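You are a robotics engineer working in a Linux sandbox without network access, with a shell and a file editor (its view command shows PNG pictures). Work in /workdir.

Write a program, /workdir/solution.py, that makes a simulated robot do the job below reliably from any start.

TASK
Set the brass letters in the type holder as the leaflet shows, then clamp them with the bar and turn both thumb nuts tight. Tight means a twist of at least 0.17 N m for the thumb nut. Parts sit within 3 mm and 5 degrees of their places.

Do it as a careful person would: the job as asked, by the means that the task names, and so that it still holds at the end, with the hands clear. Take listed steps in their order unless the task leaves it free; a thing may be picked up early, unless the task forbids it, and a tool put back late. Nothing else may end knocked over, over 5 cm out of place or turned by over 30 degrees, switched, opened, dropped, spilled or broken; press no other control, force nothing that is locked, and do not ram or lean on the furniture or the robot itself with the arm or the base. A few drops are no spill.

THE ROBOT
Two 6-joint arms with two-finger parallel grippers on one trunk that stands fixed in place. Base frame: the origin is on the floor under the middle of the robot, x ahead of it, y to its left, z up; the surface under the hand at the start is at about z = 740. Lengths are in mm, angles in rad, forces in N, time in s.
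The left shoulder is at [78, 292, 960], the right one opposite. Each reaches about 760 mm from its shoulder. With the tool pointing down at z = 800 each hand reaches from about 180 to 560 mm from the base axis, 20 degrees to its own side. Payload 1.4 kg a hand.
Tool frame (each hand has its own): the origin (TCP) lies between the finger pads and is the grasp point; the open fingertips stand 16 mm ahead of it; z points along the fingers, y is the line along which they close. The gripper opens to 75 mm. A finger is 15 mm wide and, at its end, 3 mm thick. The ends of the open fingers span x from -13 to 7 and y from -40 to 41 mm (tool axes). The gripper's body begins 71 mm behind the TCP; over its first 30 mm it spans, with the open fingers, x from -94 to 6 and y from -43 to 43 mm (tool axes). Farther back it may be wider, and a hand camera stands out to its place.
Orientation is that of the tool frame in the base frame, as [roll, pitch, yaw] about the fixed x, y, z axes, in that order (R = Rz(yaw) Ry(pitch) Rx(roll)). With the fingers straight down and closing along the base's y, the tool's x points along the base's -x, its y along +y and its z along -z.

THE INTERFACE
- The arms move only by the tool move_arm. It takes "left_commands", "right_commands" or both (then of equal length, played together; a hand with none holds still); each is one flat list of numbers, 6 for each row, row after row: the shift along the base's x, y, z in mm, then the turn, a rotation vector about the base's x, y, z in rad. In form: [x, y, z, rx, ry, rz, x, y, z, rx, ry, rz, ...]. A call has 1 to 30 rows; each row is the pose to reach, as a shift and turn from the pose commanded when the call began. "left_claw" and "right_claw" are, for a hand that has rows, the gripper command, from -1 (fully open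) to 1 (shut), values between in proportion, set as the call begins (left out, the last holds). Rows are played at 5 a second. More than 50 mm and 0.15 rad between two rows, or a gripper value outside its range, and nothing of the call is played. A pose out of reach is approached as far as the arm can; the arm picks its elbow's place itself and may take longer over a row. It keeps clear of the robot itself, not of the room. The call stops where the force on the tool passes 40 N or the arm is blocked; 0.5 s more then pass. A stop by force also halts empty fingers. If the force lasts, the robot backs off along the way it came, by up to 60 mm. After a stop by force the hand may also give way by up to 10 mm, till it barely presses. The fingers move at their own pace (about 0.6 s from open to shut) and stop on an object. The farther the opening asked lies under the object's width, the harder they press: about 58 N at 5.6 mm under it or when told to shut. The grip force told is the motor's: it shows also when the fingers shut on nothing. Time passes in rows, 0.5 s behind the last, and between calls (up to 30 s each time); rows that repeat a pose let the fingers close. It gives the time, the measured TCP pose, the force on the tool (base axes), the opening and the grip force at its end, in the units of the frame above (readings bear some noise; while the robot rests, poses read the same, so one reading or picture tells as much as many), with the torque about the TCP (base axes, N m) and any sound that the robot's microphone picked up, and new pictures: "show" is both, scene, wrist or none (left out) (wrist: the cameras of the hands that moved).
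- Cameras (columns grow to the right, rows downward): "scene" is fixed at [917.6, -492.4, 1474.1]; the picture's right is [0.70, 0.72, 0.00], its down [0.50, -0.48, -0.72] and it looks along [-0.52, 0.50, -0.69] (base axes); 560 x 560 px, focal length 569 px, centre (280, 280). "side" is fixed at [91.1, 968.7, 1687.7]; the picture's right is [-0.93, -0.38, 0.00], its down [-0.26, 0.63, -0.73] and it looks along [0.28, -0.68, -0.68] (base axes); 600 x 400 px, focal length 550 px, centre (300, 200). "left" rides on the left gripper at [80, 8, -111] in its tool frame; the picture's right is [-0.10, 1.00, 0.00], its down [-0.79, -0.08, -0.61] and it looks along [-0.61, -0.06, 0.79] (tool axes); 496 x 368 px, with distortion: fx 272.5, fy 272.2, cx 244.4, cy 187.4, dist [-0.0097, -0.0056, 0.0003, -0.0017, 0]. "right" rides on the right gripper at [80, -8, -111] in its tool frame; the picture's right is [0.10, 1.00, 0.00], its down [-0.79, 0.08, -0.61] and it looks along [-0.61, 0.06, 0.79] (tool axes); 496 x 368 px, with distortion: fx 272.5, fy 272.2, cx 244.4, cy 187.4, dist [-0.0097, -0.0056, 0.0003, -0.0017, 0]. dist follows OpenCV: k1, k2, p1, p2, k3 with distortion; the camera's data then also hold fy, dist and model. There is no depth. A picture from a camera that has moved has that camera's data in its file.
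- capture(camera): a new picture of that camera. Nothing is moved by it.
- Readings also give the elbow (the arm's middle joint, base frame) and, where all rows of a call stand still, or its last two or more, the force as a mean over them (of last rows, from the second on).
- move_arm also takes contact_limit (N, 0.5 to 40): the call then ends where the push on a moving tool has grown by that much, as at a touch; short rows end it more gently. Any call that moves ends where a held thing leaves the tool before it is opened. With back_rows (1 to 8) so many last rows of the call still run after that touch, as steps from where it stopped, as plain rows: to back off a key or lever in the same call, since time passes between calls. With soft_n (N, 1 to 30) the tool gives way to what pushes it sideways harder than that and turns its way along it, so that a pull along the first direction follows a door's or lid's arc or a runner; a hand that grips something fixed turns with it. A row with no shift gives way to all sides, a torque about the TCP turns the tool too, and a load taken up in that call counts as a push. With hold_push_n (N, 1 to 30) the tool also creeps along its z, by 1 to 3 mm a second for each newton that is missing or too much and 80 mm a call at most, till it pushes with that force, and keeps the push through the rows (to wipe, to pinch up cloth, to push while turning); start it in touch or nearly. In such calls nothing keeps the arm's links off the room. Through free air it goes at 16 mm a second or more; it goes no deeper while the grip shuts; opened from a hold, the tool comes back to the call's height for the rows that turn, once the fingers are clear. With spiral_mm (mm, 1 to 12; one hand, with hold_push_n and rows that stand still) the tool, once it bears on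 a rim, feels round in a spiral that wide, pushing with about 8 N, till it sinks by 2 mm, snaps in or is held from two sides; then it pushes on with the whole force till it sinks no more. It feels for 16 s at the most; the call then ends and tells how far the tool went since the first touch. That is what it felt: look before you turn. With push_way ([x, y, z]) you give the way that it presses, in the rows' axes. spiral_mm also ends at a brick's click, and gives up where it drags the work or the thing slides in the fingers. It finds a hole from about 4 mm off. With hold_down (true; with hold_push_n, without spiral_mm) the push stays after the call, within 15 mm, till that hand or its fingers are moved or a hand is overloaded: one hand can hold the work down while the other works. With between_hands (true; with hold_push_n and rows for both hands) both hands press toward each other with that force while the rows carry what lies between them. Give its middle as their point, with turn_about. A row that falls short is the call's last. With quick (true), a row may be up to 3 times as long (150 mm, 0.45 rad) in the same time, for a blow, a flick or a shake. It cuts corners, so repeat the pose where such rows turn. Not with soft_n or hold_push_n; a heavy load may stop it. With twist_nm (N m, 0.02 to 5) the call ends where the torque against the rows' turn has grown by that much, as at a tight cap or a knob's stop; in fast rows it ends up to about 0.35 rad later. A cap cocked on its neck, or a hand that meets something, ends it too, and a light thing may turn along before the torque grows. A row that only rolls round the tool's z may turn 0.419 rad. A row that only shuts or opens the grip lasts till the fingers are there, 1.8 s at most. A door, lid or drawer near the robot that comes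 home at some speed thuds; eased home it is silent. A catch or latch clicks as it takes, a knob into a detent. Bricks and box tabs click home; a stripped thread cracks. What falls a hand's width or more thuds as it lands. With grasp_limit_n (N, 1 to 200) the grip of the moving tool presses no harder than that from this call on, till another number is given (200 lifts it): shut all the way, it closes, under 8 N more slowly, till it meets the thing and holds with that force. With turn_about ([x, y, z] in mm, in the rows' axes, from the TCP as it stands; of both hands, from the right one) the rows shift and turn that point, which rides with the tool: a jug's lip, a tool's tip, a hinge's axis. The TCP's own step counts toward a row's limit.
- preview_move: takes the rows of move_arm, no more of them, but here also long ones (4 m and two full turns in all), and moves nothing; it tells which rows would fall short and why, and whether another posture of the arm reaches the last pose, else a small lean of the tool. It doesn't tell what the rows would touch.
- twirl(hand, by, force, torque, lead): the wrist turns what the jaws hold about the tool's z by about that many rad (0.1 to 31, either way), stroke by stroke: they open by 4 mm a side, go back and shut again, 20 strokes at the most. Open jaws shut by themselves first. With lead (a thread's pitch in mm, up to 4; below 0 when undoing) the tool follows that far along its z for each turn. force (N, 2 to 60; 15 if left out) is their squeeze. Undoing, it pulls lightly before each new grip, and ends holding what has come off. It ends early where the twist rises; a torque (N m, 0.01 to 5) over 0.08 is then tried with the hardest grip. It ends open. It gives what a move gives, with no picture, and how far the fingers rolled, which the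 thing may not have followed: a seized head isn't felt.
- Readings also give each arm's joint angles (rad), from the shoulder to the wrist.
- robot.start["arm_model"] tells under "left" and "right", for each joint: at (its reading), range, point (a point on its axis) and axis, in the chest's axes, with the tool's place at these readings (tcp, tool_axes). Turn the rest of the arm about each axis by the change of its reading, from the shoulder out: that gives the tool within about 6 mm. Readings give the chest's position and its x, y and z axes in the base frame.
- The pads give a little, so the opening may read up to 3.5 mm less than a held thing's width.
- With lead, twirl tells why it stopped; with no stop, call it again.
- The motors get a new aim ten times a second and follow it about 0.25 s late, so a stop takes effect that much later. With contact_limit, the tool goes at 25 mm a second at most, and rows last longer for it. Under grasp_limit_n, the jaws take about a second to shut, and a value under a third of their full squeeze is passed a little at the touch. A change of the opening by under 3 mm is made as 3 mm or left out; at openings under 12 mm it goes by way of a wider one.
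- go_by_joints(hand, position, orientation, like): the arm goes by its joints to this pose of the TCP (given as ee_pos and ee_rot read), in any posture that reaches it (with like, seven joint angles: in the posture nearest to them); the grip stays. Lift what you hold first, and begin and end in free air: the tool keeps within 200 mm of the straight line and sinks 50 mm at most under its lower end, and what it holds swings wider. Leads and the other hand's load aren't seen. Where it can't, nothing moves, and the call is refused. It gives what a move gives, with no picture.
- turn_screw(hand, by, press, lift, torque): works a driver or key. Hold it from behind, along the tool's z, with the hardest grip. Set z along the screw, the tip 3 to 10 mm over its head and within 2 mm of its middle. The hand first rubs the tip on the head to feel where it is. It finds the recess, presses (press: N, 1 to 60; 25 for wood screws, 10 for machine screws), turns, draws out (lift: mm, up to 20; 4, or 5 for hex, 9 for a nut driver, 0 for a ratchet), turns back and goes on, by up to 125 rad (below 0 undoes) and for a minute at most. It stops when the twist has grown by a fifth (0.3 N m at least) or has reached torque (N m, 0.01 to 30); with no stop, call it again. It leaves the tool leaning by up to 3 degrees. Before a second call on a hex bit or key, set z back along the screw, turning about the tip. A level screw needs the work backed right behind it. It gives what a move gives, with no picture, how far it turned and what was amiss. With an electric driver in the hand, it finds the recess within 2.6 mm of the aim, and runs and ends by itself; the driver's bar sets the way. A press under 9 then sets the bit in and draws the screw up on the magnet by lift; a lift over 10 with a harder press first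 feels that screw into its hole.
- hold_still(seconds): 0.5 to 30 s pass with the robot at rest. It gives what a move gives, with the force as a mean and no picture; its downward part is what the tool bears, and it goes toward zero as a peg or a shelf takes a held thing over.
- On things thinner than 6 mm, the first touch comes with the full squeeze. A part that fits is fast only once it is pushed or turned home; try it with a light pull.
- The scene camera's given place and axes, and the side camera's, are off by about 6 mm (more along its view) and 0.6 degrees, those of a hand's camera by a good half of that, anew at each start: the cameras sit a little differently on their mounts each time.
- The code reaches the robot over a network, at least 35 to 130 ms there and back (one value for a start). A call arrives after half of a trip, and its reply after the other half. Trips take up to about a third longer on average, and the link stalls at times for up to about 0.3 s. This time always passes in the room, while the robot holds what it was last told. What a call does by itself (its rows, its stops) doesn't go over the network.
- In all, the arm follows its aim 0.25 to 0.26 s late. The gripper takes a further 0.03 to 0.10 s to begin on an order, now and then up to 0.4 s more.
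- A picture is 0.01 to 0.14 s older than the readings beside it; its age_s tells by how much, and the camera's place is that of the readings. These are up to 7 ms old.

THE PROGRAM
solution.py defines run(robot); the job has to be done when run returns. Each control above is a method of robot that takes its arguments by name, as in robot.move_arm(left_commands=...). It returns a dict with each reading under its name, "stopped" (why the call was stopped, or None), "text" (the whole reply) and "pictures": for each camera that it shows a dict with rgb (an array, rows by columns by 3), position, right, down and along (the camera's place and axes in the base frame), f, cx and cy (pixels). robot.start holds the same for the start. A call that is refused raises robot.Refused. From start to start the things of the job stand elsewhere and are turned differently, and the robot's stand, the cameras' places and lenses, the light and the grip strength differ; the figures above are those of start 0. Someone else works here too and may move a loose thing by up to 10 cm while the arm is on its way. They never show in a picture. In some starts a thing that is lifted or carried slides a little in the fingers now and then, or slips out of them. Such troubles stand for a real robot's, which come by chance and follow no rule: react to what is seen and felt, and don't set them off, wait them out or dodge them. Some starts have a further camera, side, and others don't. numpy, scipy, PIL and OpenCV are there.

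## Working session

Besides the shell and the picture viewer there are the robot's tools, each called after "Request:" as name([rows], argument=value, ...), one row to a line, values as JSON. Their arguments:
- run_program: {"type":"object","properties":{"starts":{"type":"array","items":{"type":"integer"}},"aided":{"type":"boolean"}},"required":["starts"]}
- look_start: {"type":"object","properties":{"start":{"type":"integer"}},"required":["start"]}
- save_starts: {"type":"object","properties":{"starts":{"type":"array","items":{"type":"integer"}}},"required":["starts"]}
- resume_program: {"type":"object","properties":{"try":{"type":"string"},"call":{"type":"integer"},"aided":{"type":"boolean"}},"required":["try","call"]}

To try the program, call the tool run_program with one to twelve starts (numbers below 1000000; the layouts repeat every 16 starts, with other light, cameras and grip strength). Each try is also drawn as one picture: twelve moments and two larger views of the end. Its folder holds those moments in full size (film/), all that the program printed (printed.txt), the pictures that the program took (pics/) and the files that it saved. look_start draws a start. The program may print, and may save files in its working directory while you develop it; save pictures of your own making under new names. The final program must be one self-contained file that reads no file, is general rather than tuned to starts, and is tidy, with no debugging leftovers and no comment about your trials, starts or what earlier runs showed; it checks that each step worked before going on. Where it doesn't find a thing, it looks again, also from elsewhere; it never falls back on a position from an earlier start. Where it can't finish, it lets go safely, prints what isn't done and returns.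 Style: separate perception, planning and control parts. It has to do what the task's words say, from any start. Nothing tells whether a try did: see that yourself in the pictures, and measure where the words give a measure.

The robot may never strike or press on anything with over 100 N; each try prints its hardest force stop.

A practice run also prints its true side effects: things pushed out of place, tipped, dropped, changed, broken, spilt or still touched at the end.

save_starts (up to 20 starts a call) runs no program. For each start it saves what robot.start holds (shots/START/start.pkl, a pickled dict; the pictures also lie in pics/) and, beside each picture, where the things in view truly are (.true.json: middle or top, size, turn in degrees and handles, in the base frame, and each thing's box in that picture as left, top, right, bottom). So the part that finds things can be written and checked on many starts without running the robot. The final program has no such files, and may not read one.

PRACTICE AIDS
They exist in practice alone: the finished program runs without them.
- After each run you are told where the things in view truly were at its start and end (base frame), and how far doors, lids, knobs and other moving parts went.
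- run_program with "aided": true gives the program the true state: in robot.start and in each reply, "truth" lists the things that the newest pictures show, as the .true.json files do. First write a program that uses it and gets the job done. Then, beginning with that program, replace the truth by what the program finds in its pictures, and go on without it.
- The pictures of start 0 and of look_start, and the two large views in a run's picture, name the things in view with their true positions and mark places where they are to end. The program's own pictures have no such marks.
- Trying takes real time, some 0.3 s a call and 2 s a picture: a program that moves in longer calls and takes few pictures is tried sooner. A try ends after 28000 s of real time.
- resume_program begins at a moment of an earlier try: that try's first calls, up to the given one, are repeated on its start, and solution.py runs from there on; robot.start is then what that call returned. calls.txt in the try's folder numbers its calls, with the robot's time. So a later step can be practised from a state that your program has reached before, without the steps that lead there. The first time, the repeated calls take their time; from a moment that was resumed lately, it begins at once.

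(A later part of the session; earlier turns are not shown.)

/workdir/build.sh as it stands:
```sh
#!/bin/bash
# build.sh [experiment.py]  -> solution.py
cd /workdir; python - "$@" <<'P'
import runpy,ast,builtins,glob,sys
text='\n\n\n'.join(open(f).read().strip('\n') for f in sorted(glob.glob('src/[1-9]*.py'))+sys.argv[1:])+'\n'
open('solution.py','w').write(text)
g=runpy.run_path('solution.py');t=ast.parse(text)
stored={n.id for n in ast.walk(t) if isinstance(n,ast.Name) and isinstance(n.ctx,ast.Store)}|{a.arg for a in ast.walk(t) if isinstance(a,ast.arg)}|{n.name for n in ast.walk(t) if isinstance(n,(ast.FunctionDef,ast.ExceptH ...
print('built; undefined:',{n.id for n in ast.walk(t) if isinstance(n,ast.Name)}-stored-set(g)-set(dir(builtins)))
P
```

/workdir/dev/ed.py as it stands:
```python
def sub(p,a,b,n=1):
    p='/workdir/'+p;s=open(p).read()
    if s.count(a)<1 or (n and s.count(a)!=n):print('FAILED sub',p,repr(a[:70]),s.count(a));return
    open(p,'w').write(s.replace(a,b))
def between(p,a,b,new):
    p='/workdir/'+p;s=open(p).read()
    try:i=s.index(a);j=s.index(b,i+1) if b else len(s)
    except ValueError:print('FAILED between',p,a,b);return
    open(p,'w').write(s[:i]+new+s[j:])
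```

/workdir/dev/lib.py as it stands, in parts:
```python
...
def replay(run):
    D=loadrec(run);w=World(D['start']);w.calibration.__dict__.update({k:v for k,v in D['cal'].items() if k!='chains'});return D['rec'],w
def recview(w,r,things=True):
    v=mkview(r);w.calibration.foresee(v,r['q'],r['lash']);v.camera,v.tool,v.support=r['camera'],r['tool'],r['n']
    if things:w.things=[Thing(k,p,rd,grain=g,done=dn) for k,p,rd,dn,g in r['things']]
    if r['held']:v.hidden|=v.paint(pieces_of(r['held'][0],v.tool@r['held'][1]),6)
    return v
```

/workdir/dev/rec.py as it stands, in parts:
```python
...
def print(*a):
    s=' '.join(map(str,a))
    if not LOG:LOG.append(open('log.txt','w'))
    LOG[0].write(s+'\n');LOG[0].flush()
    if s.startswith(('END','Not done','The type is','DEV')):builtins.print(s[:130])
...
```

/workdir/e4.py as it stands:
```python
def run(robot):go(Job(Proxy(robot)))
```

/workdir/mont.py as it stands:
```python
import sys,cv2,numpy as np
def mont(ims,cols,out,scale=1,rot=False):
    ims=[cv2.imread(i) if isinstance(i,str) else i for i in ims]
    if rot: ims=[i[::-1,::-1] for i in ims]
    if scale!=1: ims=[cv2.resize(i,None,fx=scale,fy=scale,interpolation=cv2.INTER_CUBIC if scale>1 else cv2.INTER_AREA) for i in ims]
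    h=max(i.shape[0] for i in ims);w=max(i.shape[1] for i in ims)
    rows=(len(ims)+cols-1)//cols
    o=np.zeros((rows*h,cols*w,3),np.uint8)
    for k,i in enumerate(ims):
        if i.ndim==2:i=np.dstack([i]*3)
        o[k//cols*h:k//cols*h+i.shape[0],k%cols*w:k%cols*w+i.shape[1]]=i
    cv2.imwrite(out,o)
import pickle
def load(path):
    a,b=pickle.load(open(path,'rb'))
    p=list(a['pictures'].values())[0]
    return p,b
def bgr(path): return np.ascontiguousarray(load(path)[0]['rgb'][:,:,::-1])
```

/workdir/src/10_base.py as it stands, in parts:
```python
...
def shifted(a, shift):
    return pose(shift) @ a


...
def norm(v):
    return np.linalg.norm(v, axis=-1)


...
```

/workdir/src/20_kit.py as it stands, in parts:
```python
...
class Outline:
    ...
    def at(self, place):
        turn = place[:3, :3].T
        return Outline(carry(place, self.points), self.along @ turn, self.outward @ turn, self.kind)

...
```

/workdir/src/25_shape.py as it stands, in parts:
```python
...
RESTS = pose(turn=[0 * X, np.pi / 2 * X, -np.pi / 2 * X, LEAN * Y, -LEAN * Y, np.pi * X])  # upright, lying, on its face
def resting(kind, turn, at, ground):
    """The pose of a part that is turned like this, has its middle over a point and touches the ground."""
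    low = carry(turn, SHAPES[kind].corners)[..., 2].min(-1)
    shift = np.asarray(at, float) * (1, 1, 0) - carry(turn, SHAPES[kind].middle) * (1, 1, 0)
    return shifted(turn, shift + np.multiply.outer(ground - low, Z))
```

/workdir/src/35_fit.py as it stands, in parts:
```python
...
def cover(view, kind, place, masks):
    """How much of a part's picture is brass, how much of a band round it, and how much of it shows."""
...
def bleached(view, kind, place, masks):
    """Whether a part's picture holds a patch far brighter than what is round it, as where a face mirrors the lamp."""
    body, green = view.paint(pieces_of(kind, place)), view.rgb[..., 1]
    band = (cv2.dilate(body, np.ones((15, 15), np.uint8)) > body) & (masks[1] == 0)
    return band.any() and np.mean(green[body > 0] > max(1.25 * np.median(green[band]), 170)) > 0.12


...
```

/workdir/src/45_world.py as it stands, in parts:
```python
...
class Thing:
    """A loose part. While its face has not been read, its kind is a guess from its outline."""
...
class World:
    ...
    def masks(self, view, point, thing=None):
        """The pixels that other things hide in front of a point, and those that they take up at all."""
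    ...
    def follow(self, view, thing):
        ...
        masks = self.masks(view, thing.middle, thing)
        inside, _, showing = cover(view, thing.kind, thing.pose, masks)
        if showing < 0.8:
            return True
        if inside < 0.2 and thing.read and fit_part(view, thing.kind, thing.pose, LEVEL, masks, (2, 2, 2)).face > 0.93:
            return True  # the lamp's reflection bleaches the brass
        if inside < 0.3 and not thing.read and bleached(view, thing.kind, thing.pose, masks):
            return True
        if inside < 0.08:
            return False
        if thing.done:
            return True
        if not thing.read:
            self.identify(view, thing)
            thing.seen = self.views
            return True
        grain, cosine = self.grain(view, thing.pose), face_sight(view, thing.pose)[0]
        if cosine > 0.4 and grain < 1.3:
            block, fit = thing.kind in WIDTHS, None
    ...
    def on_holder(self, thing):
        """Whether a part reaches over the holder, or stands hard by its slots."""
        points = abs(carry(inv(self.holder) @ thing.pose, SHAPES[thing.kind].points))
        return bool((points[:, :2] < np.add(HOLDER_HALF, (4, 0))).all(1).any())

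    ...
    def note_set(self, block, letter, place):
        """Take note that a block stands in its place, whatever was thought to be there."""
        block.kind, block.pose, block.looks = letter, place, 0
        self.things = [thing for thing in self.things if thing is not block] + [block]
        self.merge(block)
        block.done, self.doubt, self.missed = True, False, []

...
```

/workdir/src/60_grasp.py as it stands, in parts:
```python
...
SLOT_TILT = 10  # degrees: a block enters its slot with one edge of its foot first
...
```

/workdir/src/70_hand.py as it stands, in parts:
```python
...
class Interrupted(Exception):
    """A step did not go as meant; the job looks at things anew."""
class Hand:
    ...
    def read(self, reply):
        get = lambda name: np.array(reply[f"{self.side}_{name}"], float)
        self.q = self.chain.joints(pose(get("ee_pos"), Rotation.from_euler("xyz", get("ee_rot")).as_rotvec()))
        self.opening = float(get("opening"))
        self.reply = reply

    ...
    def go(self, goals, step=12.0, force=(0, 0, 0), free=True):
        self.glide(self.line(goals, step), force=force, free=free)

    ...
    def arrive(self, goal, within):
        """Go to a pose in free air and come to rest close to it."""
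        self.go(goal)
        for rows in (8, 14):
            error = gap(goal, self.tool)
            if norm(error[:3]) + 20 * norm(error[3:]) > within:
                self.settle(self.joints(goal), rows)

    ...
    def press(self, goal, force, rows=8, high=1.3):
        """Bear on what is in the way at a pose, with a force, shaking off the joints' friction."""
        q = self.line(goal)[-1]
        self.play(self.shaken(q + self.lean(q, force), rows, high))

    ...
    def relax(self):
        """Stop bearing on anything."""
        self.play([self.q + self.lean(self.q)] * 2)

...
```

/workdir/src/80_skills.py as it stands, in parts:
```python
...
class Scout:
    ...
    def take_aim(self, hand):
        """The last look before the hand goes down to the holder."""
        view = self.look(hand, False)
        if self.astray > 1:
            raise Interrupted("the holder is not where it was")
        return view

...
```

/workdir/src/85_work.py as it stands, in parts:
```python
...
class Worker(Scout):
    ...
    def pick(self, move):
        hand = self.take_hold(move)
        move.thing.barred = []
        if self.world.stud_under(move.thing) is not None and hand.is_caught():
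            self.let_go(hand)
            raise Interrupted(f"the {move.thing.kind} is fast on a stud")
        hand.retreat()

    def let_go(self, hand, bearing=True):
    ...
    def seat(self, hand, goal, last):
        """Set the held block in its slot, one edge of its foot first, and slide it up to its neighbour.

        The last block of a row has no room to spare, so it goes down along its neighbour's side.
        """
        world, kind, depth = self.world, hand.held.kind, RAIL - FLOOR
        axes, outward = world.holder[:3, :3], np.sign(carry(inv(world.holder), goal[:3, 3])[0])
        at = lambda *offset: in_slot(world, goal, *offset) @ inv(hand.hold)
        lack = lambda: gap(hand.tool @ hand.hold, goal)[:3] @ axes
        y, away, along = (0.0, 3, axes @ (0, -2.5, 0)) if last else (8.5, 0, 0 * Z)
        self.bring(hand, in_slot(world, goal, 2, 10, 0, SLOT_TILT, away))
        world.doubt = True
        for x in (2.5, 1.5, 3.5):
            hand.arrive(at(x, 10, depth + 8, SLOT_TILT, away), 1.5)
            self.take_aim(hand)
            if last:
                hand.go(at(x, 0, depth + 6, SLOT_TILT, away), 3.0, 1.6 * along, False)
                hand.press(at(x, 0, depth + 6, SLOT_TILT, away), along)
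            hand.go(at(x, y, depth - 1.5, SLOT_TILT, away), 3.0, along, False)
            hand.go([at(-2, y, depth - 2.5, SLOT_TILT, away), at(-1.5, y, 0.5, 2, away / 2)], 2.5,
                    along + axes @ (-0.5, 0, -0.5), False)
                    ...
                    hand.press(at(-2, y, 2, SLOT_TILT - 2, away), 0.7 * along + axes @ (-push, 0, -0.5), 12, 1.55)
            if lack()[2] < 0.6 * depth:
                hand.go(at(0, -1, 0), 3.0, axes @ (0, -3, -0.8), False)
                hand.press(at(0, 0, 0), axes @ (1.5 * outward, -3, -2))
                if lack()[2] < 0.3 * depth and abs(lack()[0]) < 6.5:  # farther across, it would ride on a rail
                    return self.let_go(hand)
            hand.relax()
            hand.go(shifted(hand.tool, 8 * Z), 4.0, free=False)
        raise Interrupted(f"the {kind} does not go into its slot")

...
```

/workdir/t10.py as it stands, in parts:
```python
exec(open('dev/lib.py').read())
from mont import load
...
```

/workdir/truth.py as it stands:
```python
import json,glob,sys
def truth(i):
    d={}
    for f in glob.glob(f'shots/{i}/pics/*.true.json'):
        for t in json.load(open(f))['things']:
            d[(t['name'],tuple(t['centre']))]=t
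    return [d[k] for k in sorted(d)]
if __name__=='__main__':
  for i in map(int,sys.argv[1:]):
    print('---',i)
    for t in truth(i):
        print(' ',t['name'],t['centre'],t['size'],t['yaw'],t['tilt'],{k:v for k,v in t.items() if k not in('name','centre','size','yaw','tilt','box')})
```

```bash
cd /workdir && cat > d5.py <<'E'
import glob,re,sys,numpy as np,collections
np.set_printoptions(precision=1,suppress=True,linewidth=170)
A=[]
for f in sorted(sum([glob.glob('runs/%s_start*/log.txt'%p) for p in sys.argv[1:]],[])):
    cur=None;looks=0
    for l in open(f):
        if l.startswith('  seat'):cur=[];kind=l.split()[1];looks=0;att=None
        elif cur is not None:
            if 'look #' in l and 'held' in l:
                looks+=1
                if looks>1:att=dict(f=f.split('/')[1],k=kind,n=looks-1,m=[],ok=False);A.append(att)
            elif l.startswith('       ') and att:att['m'].append((l.split()[0],[float(x) for x in l.split('[')[1].split(']')[0].split()]))
            elif 'stands' in l and att:att['ok']|='True' in l
            elif re.match(r'^(  )?[a-zA-Z]',l):cur=None
for a in A:
    a['last']=len(a['m'])>1 and a['m'][1][0]=='press'
    a['m']=a['m'][2*a['last']:]
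A=[a for a in A if len(a['m'])>1]
for last in (0,1):
    B=[a for a in A if a['last']==last];z=np.array([a['m'][0][1][2] for a in B]);ok=np.array([a['ok'] for a in B]);pr=np.array([len(a['m'])>2 and a['m'][2][0]=='press' for a in B])
    print('last',last,len(B))
    for lo,hi in ((-9,4),(4,5),(5,6),(6,7),(7,8),(8,9),(9,10),(10,30)):
        s=(z>=lo)&(z<hi);print('  z',lo,hi,s.sum(),'failed',(~ok[s]).sum(),'pushed',pr[s].sum())
for a in A:
    if not a['ok']:print(a['f'],a['k'],a['n'],'L'*a['last'],' '.join(m[0][0]+str(np.array(m[1])) for m in a['m'][:5]))
E
python d5.py '03[4-8]' '04[0-9]'
```

```text
last 0 731
  z -9 4 1 failed 0 pushed 0
  z 4 5 19 failed 1 pushed 0
  z 5 6 54 failed 1 pushed 0
  z 6 7 129 failed 6 pushed 0
  z 7 8 217 failed 3 pushed 2
  z 8 9 217 failed 2 pushed 1
  z 9 10 68 failed 1 pushed 1
  z 10 30 26 failed 6 pushed 2
last 1 120
  z -9 4 0 failed 0 pushed 0
  z 4 5 0 failed 0 pushed 0
  z 5 6 8 failed 0 pushed 0
  z 6 7 10 failed 0 pushed 0
  z 7 8 13 failed 0 pushed 0
  z 8 9 32 failed 0 pushed 10
  z 9 10 33 failed 1 pushed 15
  z 10 30 24 failed 2 pushed 8
037_start43 O 1  g[ 2.8  7.2 10.4] g[-0.3  8.   1.7] g[  0.3 -16.1   9.8] p[  6.6 -14.8   9.1] g[  8.3 -15.7  14.4]
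046_start1021 R 1  g[2.5 8.9 7.8] g[0.1 7.  1.8] g[ -0.3 -16.1   5.3] p[  1.6 -15.5  -0.1]
046_start1021 E 1  g[ 3.  10.1  6.6] g[-0.5  6.9  1.6] g[ -0.1 -15.5   3.4] p[  1.5 -15.4  -0.3]
046_start50 L 1 L g[-2.4 -2.5 12.1] g[-2.4 -2.9 10.1] p[-3.  -2.7 11.3] p[-5.6 -3.  11.2] p[-11.2  -2.8  10.9]
046_start56 E 1  g[ 3.6  6.6 11. ] g[-0.7  7.1  1.3]
047_start58 E 1  g[3.8 8.5 8.3] g[-0.3  6.6  3.9] g[-0.1 -4.9  5.8] p[ 0.2 -5.   6. ] g[ 0.5 -3.7 13.1]
047_start58 I 1  g[2.4 9.  6.2] g[-4.8  8.1  2.9] g[-7.1 -1.6  2.9] p[-8.  -1.1  2.8] g[-8.5  1.2 10.8]
047_start58 I 2  g[1.2 8.6 5.8] g[-5.7  8.4  2. ] g[-7.  -0.2  2. ] p[-8.  -0.1  1.4]
047_start58 I 1  g[3.1 7.8 6.4] g[-4.7  7.1  3. ] g[-6.8 -0.8  2.9] p[-7.6 -0.3  2.6] g[-6.7  1.6 13.3]
047_start58 I 2  g[0.6 7.5 4.9] g[-5.9  7.8  1.2] g[-6.7 -0.4  1.1] p[-7.4  0.3  0.7]
047_start59 I 1  g[2.8 9.9 6.9] g[-4.5  8.4  4.2] g[-4.8 -1.2  4.3] p[-5.6 -1.2  4.2] g[-6.5  0.8 12.7]
047_start59 I 2  g[2.1 8.7 6. ] g[-4.6  8.5  3.7] g[-6.4 -1.7  3.4] p[-7.1 -1.3  3.2] g[-7.2  2.  12.7]
047_start59 I 3  g[3.6 9.6 6.5] g[-5.4  9.4  3.3] g[-7.5 -1.   3. ] p[-8.2 -0.8  2.9] g[-9.2  1.9 11.3]
047_start63 O 1  g[ 3.1  7.7 11.5] g[-2.1  7.6  1.9] g[  1.1 -13.4   8.5] p[  5.7 -14.1   8.5] g[  4.3 -13.3  14.5]
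047_start65 L 1 L g[ 0.5 -3.1 11.5] g[ 0.5 -3.   9.5] p[-1.8 -2.3 10.8] p[-9.2 -2.1 10.4] p[-15.8  -1.9  10.1]
049_start59 I 1  g[ 3.8 10.8 10.1] g[-3.6  9.   5.2] p[-9.7  5.9  6. ] p[-16.9   4.5   5.3] p[-27.9   1.4   4.4]
049_start59 I 2  g[3.2 9.7 9.2] g[-3.8  8.9  5.4] p[-8.9  7.4  6.6] p[-16.2   4.8   6. ] p[-26.4   1.4   4.8]
049_start59 I 3  g[ 3.9 10.3  7.5] g[-3.2  8.6  5. ] p[-8.   6.6  5.8] p[-15.2   5.    5.2] p[-26.9   0.9   4.1]
049_start70 R 1 L g[ -1.2 -14.    9.5] g[ -0.2 -17.5   3.6] g[ -0.7 -18.4   1.8] p[ -2.3 -18.2  -0.5]
049_start73 E 1  g[3.9 7.9 7.8] g[-0.9  6.6  1.8] g[-0.1 -4.5  7.2] p[ 1.  -4.2  7.1] g[ 1.3 -2.8 15.1]
049_start74 O 1  g[ 4.7  8.7 10.9] g[-0.3  6.7  3.6] g[  0.6 -17.9  11.6] p[  7.7 -16.4   8.8] g[  8.6 -18.4  17.7]
049_start74 O 2  g[ 3.4  7.6 12.7] g[-0.3  7.1  4.1] g[  1.1 -18.    9.7] p[  4.4 -16.9   8.7] g[  5.8 -19.   19.1]
049_start74 O 3  g[2.7 8.9 8.5] g[-1.4  7.1  2.5] g[ -0.4 -17.4   8.1] p[  5.5 -15.4   8.6] g[  3.8 -14.7  11.3]
```

```bash
cd /workdir && n=$(grep -n "\-17.5   3.6" runs/049_start70/log.txt | cut -d: -f1); sed -n "$((n-38)),$((n+45))p" runs/049_start70/log.txt | grep -v "stands . True" | cut -c1-125
```

```text
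       press   [-2.4 -4.7 -0.2] [-0.6  0.5 -0.4] F[1.9 1.1 0.7]
     look #160 l t1500 n189 jump [0.4 0.4 0.3]
  inspect T?(511,36,766 t96)  [t1500 c846]
     look #161 l t1503 n173 jump [-0.1 -0.1  0.3]
  inspect lump?(511,45,769)  [t1503 c849]
     look #162 l t1508 n105 jump [-0.5 -0.7 -0.2]
  inspect lump?(511,39,769)  [t1508 c852]
     look #163 l t1516 n140 jump [0.4 0.5 0.4]
  pick lump?(511,39,769) left w38 cost 2.9 last  [t1516 c855]
     look #164 l t1521 n88 jump [ 0.3  0.2 -0.1]
     close_in [-0.3  0.5  2.8] x3 [0.6 0.2 2.8]
  put [355. 100. 740.] tilt 0  [t1537 c868]
     look #165 l t1542 n85 jump [ 0.2  0.4 -0. ] held UNSEEN
     look #166 l t1551 n113 jump [-0.1  0.5 -0. ]
  pick R!(598,-223,763) right w20 cost 2.5   [t1551 c879]
     look #167 r t1565 n52 jump [0.4 0.7 0.6]
     close_in [-1.   2.2 -0.8] x1 [-1.1  1.2 -1.3]
     STOPPED stopped in row 7 (right hand): the held thing left the tool; the commanded pose is now the measured one
Trying again: the right arm stopped: stopped in row 7 (right hand): the held thing left the tool; the commanded pose is now t
  recover   [t1574 c891]
     shut to 0.0
     look #168 r t1582 n55 jump [-0.1  0.1 -0.1]
  pick R!(585,-229,763) right w20 cost 2.5   [t1582 c895]
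     look #169 r t1587 n56 jump [0.2 1.1 0.6]
  put [355.  -0. 740.] tilt 0  [t1594 c904]
     look #170 r t1599 n71 jump [-0.1 -0.5 -0.3] held [-0.1 -0.   0.2  0.2 -0.1 -0.1] f0.93 o0.87
     look #171 r t1608 n0 jump [0.  0.4 0.2]
  pick R!(355,-1,755) left w18 cost 1.3 last  [t1608 c915]
     look #172 l t1623 n0 jump [-0.  0.  0.]
     close_in [-1.7  1.9 -2.4] x1 [-0.1 -0.5 -0.7]
  seat R  [t1639 c930]
     look #173 l t1643 n119 jump [ 0.4  0.4 -0.3] held [ 0.5 -0.1  0.6 -0.1  0.9 -0.1] f0.96 o0.55
       go      [ 0.3 10.  13.5] [-2.7 -9.7 -0.2] F[-1.1  0.4 -0.9]
     look #174 l t1651 n100 jump [-0.7  0.1  0.3] held [-0.1  0.  -0.  -0.  -0.2  0.1] f0.96 o0.72
       go      [  1.6 -19.8  21.1] [ -5.6 -10.6  -1.7] F[1.4 0.  0. ]
       press   [  2.4 -16.1  18.3] [ -5.5 -10.6  -1.2] F[ 1.9 -1.1 -1.7]
       go      [ -1.2 -14.    9.5] [-5.2 -9.9 -1.2] F[ 0.5  0.  -2.1]
       go      [ -0.2 -17.5   3.6] [-4.3 -2.8 -1.3] F[-0.5  0.5 -0.9]
       go      [ -0.7 -18.4   1.8] [-2.8 -0.4 -1.3] F[-1.1  0.9 -0.6]
       press   [ -2.3 -18.2  -0.5] [-2.8 -0.2 -1.3] F[ 2.2 -1.6 -0.9]
     look #175 l t1674 n194 jump [0.5 0.2 0. ]
     stands R False 0.51 [3.1 1. ] -2.2
     look #176 l t1677 n165 jump [-0.1 -0.1  0. ]
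     stands R False 0.43 [-0.8  2.9] -0.1
  proofread   [t1677 c951]
     look #177 l t1680 n212 jump [-0.2  0.4  0.1]
     stands A False 0.72 [-1.5 -0.2] 0.4
     look #178 r t1680 n140 jump [-0.5 -0.7  1.2]
     stands A False nan [0. 0.] 0.0
     look #179 r t1694 n157 jump [-0.  -0.9 -0.9]
     stands E False 0.70 [-0.7  0.8] 1.2
     look #180 r t1694 n155 jump [ 0.  -0.  -0.1]
     stands E False nan [0. 0.] 0.0
     look #181 r t1705 n175 jump [-0.6  0.4  0.4]
     stands E False 0.69 [-0.8  2.3] 1.5
     look #182 r t1709 n118 jump [0.2 0.4 0.9]
  inspect E?(511,25,763)  [t1709 c968]
     look #183 r t1712 n115 jump [0.4 0.  1. ]
  inspect E?(511,25,763)  [t1712 c971]
     look #184 r t1721 n106 jump [ 0.8 -0.4  1.3]
  pick R!(508,30,763) left w18 cost 1.3 last  [t1721 c975]
     look #185 l t1737 n185 jump [-0.5 -0.7  0.1]
  put [395. 200. 748.] tilt 0  [t1744 c987]
     look #186 l t1750 n152 jump [-0.6 -0.5 -0.4] held [ 0.7 -0.1  0.3  0.  -0.1 -0.1] f0.92 o0.94
     look #187 l t1759 n156 jump [ 0.6  1.4 -0. ]
  pick E!(375,98,755) left w18 cost 1.3 last  [t1759 c998]
     look #188 l t1762 n118 jump [-0.2 -0.1 -0.2]
  seat E  [t1770 c1007]
     look #189 l t1775 n127 jump [ 0.   0.5 -0.3] held [ 0.1 -0.2  0.2  0.1 -1.   0. ] f0.95 o0.50
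       go      [ 2.8 10.7 15.7] [ 0.2 -9.9 -0.1] F[ 0.7  0.3 -0.9]
     look #190 l t1777 n103 jump [ 0.5  0.3 -0. ] held [ 0.1  0.1 -0.1 -0.   0.1  0. ] f0.96 o0.89
```

```bash
cd /workdir && n=$(grep -n "\-17.5   3.6" runs/049_start70/log.txt | cut -d: -f1); sed -n "$((n-62)),$((n-38))p" runs/049_start70/log.txt | cut -c1-135; ls runs/*/rec.pkl | wc -l; ls runs/04[6-8]*/rec.pkl; du -sh runs; df -h /workdir | tail -1
```

```text
  search   [t1369 c775]
     look #149 l t1382 n164 jump [-0.  -0.3 -0.4]
  search   [t1382 c780]
     look #150 l t1385 n232 jump [ 0.2 -0.1 -0.3]
  inspect lump?(377,30,753)  [t1385 c783]
     look #151 l t1388 n153 jump [ 0.9  0.6 -0. ]
  inspect lump?(377,30,753)  [t1388 c786]
     look #152 l t1396 n55 jump [-0.2 -0.1 -0.1]
  inspect L?(379,31,748 t90)  [t1396 c790]
     look #153 l t1402 n52 jump [-0.4  0.  -0.4]
  pick L?(378,31,748 t90) right w18 cost 1.7 last  [t1402 c793]
     look #154 r t1420 n17 jump [0.7 0.3 0.8]
  put [ 355. -120.  740.] tilt 0  [t1427 c805]
     look #155 r t1433 n78 jump [0.8 1.2 0.3] held UNSEEN
     look #156 r t1442 n82 jump [-0.   0.2  0.1]
  pick E!(359,-117,755) left w18 cost 1.3 last  [t1442 c816]
     look #157 l t1460 n0 jump [ 0.  0. -0.]
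  seat E  [t1470 c830]
     look #158 l t1475 n117 jump [-0.2  0.1 -0.2] held [ 0.3 -0.1 -0.3 -0.1 -0.6 -0. ] f0.95 o0.49
       go      [ 1.  11.6 14.1] [ 0.6 -9.7  0. ] F[ 0.2  0.4 -0.3]
     look #159 l t1484 n103 jump [ 0.3 -0.   0.4] held [-0.1  0.   0.1  0.   0.2 -0.2] f0.97 o0.92
       go      [3.7 9.3 8.6] [ 0.3 -9.9  0.1] F[-1.3  0.2  1. ]
       go      [-0.3  7.9 -0.6] [ 0.1 -2.3 -0.2] F[-1.3 -0.5 -1.3]
       go      [-1.8 -4.7 -0.2] [-0.5  0.1 -0.4] F[-3.2  3.4 -1. ]
       press   [-2.4 -4.7 -0.2] [-0.6  0.5 -0.4] F[1.9 1.1 0.7]
28
runs/048_start58/rec.pkl
657M	runs
/dev/vda        252G  2.5G   79G   4% /
```

```bash
cd /workdir && cat > /tmp/p.py <<'E'
from dev.ed import *
sub('src/45_world.py','''        if inside < 0.08:
            return False
''','''        if not thing.read and self.on_holder(thing):  # the brass of the letters beside it does not count
            own, _, clear = cover(view, thing.kind, thing.pose, (masks[1], masks[1]))
            inside = own - 0.07 if clear > 0.25 else inside
        if inside < 0.08:
            return False
''')
sub('src/45_world.py','''        self.things = [thing for thing in self.things if thing is not block] + [block]
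''','''        self.things = [thing for thing in self.things
                       if thing is not block and (thing.read or norm(thing.middle - block.middle) > 28)] + [block]
''')
sub('src/85_work.py','''        move.thing.barred = []
        if self.world.stud_under''','''        move.thing.barred = []
        self.world.doubt |= self.world.on_holder(move.thing)
        if self.world.stud_under''')
between('src/85_work.py','        for x in (2.5, 1.5, 3.5):','        raise Interrupted(f"the {kind} does not go into its slot")','''        for x, weight in ((2.5, 0.0), (1.5, 1.0), (3.5, 2.0)):
            hand.arrive(at(x, 10, depth + 8, SLOT_TILT, away), 1.5)
            self.take_aim(hand)
            if last:
                hand.go(at(x, 0, depth + 6, SLOT_TILT, away), 3.0, 1.6 * along, False)
                hand.press(at(x, 0, depth + 6, SLOT_TILT, away), along)
            hand.go(at(x, y, depth - 1.5, SLOT_TILT, away), 3.0, along - weight * Z, False)
            down = max(weight, min(0.45 * (lack()[2] - depth), 1.5)) * -Z  # an arm that stays too high is pushed
            hand.go([at(-2, y, depth - 2.5, SLOT_TILT, away), at(-1.5, y, 0.5, 2, away / 2)], 2.5,
                    along + down + axes @ (-0.5, 0, -0.5), False)
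            for push in (1.5, 3.0, 4.5):
                if lack()[2] > 0.6 * depth and in_line():
                    hand.press(at(-2, y, 2, SLOT_TILT - 2, away), 0.7 * along + down + axes @ (-push, 0, -0.5), 12, 1.55)
            if lack()[2] < 0.6 * depth and in_line():
                hand.go(at(0, -1, 0), 3.0, down + axes @ (0, -3, -1.4), False)
                hand.press(at(0, 0, 0), down + axes @ (1.5 * outward, -3, -2))
                if lack()[2] < 0.3 * depth and in_line():
                    return self.let_go(hand)
            hand.relax()
            hand.go(shifted(hand.tool, 8 * Z), 4.0, free=False)
''')
sub('src/85_work.py','''[:3] @ axes
''','''[:3] @ axes
        in_line = lambda: abs(lack()[0]) < 6.5  # farther across, its foot rides on a rail
''')
E
cat dev/ed.py | tail -8; PYTHONPATH=. python /tmp/p.py; sed -n 84,122p src/85_work.py
```

```text
    p='/workdir/'+p;s=open(p).read()
    if s.count(a)<1 or (n and s.count(a)!=n):print('FAILED sub',p,repr(a[:70]),s.count(a));return
    open(p,'w').write(s.replace(a,b))
def between(p,a,b,new):
    p='/workdir/'+p;s=open(p).read()
    try:i=s.index(a);j=s.index(b,i+1) if b else len(s)
    except ValueError:print('FAILED between',p,a,b);return
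    open(p,'w').write(s[:i]+new+s[j:])
    def seat(self, hand, goal, last):
        """Set the held block in its slot, one edge of its foot first, and slide it up to its neighbour.

        The last block of a row has no room to spare, so it goes down along its neighbour's side.
        """
        world, kind, depth = self.world, hand.held.kind, RAIL - FLOOR
        axes, outward = world.holder[:3, :3], np.sign(carry(inv(world.holder), goal[:3, 3])[0])
        at = lambda *offset: in_slot(world, goal, *offset) @ inv(hand.hold)
        lack = lambda: gap(hand.tool @ hand.hold, goal)[:3] @ axes
        in_line = lambda: abs(lack()[0]) < 6.5  # farther across, its foot rides on a rail
        y, away, along = (0.0, 3, axes @ (0, -2.5, 0)) if last else (8.5, 0, 0 * Z)
        self.bring(hand, in_slot(world, goal, 2, 10, 0, SLOT_TILT, away))
        world.doubt = True
        for x, weight in ((2.5, 0.0), (1.5, 1.0), (3.5, 2.0)):
            hand.arrive(at(x, 10, depth + 8, SLOT_TILT, away), 1.5)
            self.take_aim(hand)
            if last:
                hand.go(at(x, 0, depth + 6, SLOT_TILT, away), 3.0, 1.6 * along, False)
                hand.press(at(x, 0, depth + 6, SLOT_TILT, away), along)
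            hand.go(at(x, y, depth - 1.5, SLOT_TILT, away), 3.0, along - weight * Z, False)
            down = max(weight, min(0.45 * (lack()[2] - depth), 1.5)) * -Z  # an arm that stays too high is pushed
            hand.go([at(-2, y, depth - 2.5, SLOT_TILT, away), at(-1.5, y, 0.5, 2, away / 2)], 2.5,
                    along + down + axes @ (-0.5, 0, -0.5), False)
            for push in (1.5, 3.0, 4.5):
                if lack()[2] > 0.6 * depth and in_line():
                    hand.press(at(-2, y, 2, SLOT_TILT - 2, away), 0.7 * along + down + axes @ (-push, 0, -0.5), 12, 1.55)
            if lack()[2] < 0.6 * depth and in_line():
                hand.go(at(0, -1, 0), 3.0, down + axes @ (0, -3, -1.4), False)
                hand.press(at(0, 0, 0), down + axes @ (1.5 * outward, -3, -2))
                if lack()[2] < 0.3 * depth and in_line():
                    return self.let_go(hand)
            hand.relax()
            hand.go(shifted(hand.tool, 8 * Z), 4.0, free=False)
        raise Interrupted(f"the {kind} does not go into its slot")

    def lay_bar(self, hand, goal):
        """Bring the held bar over the studs and let it go just above them."""
        self.bring(hand, goal)
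        hand.arrive(shifted(goal @ inv(hand.hold), 9 * Z), 2.0)
```

```bash
cd /workdir && cat >> d5.py <<'E'
print('min x of ok',sorted(min(m[1][0] for m in a['m']) for a in A if a['ok'])[:12])
E
python d5.py '03[4-8]' '04[0-9]' | tail -1; cat > d12.py <<'E'
exec(open('dev/lib.py').read())
R,w=replay('runs/048_start58')
for n in range(0,26):
    if 'tool' not in R[n]:continue
    v=recview(w,R[n]);w.things=[t for t in w.things if t.done];o=[]
    for p in ((417,-93,769),(410,-85,769),(452,-32,769),(430,-150,769),(409,-190,769)):
        t=Thing('lump',resting('lump',RESTS[0],np.array(p,float),756.));m=w.masks(v,t.middle,t)
        a,b=cover(v,'lump',t.pose,m),cover(v,'lump',t.pose,(m[1],m[1]));o.append('%.2f/%.2f %.2f/%.2f%s'%(a[0],a[2],b[0],b[2],' B'[int(bleached(v,'lump',t.pose,m))]) if a[2]>.8 else ' '*20)
    print(n,' | '.join(o))
E
python d12.py 2>&1 | grep -v Warn
```

```text
min x of ok [-5.5, -5.0, -4.9, -4.8, -4.8, -4.8, -4.4, -4.2, -4.1, -4.0, -4.0, -4.0]
0                      | 0.29/0.83 0.27/0.80  |                      |                      |                     
1                      | 0.30/0.83 0.28/0.80  |                      |                      |                     
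2                      | 0.24/0.83 0.22/0.79  | 0.00/0.84 0.00/0.77  |                      | 0.05/1.00 0.00/0.74 
3                      | 0.23/0.83 0.22/0.79  | 0.00/0.84 0.00/0.77  |                      | 0.05/1.00 0.00/0.74 
4                      | 0.27/0.84 0.24/0.81  |                      |                      |                     
5                      |                      |                      |                      |                     
6                      |                      |                      |                      |                     
7                      |                      |                      |                      |                     
8                      |                      |                      |                      |                     
9                      |                      |                      |                      |                     
10 0.52/1.00 0.33/0.59  | 0.47/1.00 0.27/0.77  |                      |                      |                     
11 0.53/1.00 0.27/0.64  | 0.42/1.00 0.18/0.65  | 0.18/1.00 0.00/0.78  |                      |                     
12                      | 0.59/1.00 0.11/0.17B |                      |                      |                     
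13                      | 0.60/1.00 0.17/0.19B |                      |                      |                     
14                      | 0.57/0.86 0.18/0.19B |                      |                      |                     
15                      | 0.46/1.00 0.21/0.27  |                      |                      |                     
16 0.31/0.96 0.26/0.62  | 0.21/1.00 0.20/0.77  |                      |                      |                     
17 0.57/1.00 0.60/0.26  | 0.45/1.00 0.37/0.54  | 0.09/1.00 0.00/0.66  |                      |                     
18                      | 0.38/0.81 0.29/0.57  |                      |                      |                     
19                      |                      |                      |                      |                     
20                      |                      |                      |                      |                     
21                      |                      |                      |                      |                     
22                      |                      |                      |                      |                     
23                      |                      |                      |                      |                     
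24                      | 0.38/0.92 0.05/0.34  |                      |                      |                     
25                      |                      |                      |                      |                     
```

```bash
cd /workdir && sed -i 's/inside = own - 0.07 if clear/inside = own if clear/' src/45_world.py && python d7.py 048_start58 414,-94 10,11,12,13,15,16,17 2>&1 | cut -c1-120 && ./build.sh dev/rec.py e4.py
```

```text
# 10 L=(410,-110,763) I(403,-95,763) nut?(417,-87,751 t38)
   -> L=(410,-110,763) I(403,-95,763) nut?(417,-93,768 t90)
# 11 L=(410,-110,763) I(403,-95,763) nut(417,-93,768 t90)
   -> L=(410,-110,763) I(403,-95,763) nut(417,-93,768 t90)
# 12 L=(410,-110,763) I(403,-95,763) nut(417,-93,768 t90)
   -> L=(410,-110,763) I(403,-95,763) nut(417,-93,768 t90)
# 13 L=(410,-110,763) I(403,-95,763) nut(417,-93,768 t90)
   -> L=(410,-110,763) I(403,-95,763) nut(417,-93,768 t90)
# 15 L=(410,-110,763) I(403,-95,763) nut(417,-93,768 t90)
   -> L=(410,-110,763) I(403,-95,763) nut(417,-93,768 t90)
# 16 L=(410,-110,763) I(403,-95,763) nut(417,-93,768 t90)
   -> L=(410,-110,763) I(403,-95,763) nut(419,-94,768 t90)
# 17 L=(410,-110,763) I(403,-95,763) nut(419,-94,768 t90)
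     not there I(403,-95,763)
   -> L=(410,-110,763) nut(419,-94,768 t90)
built; undefined: set()
```

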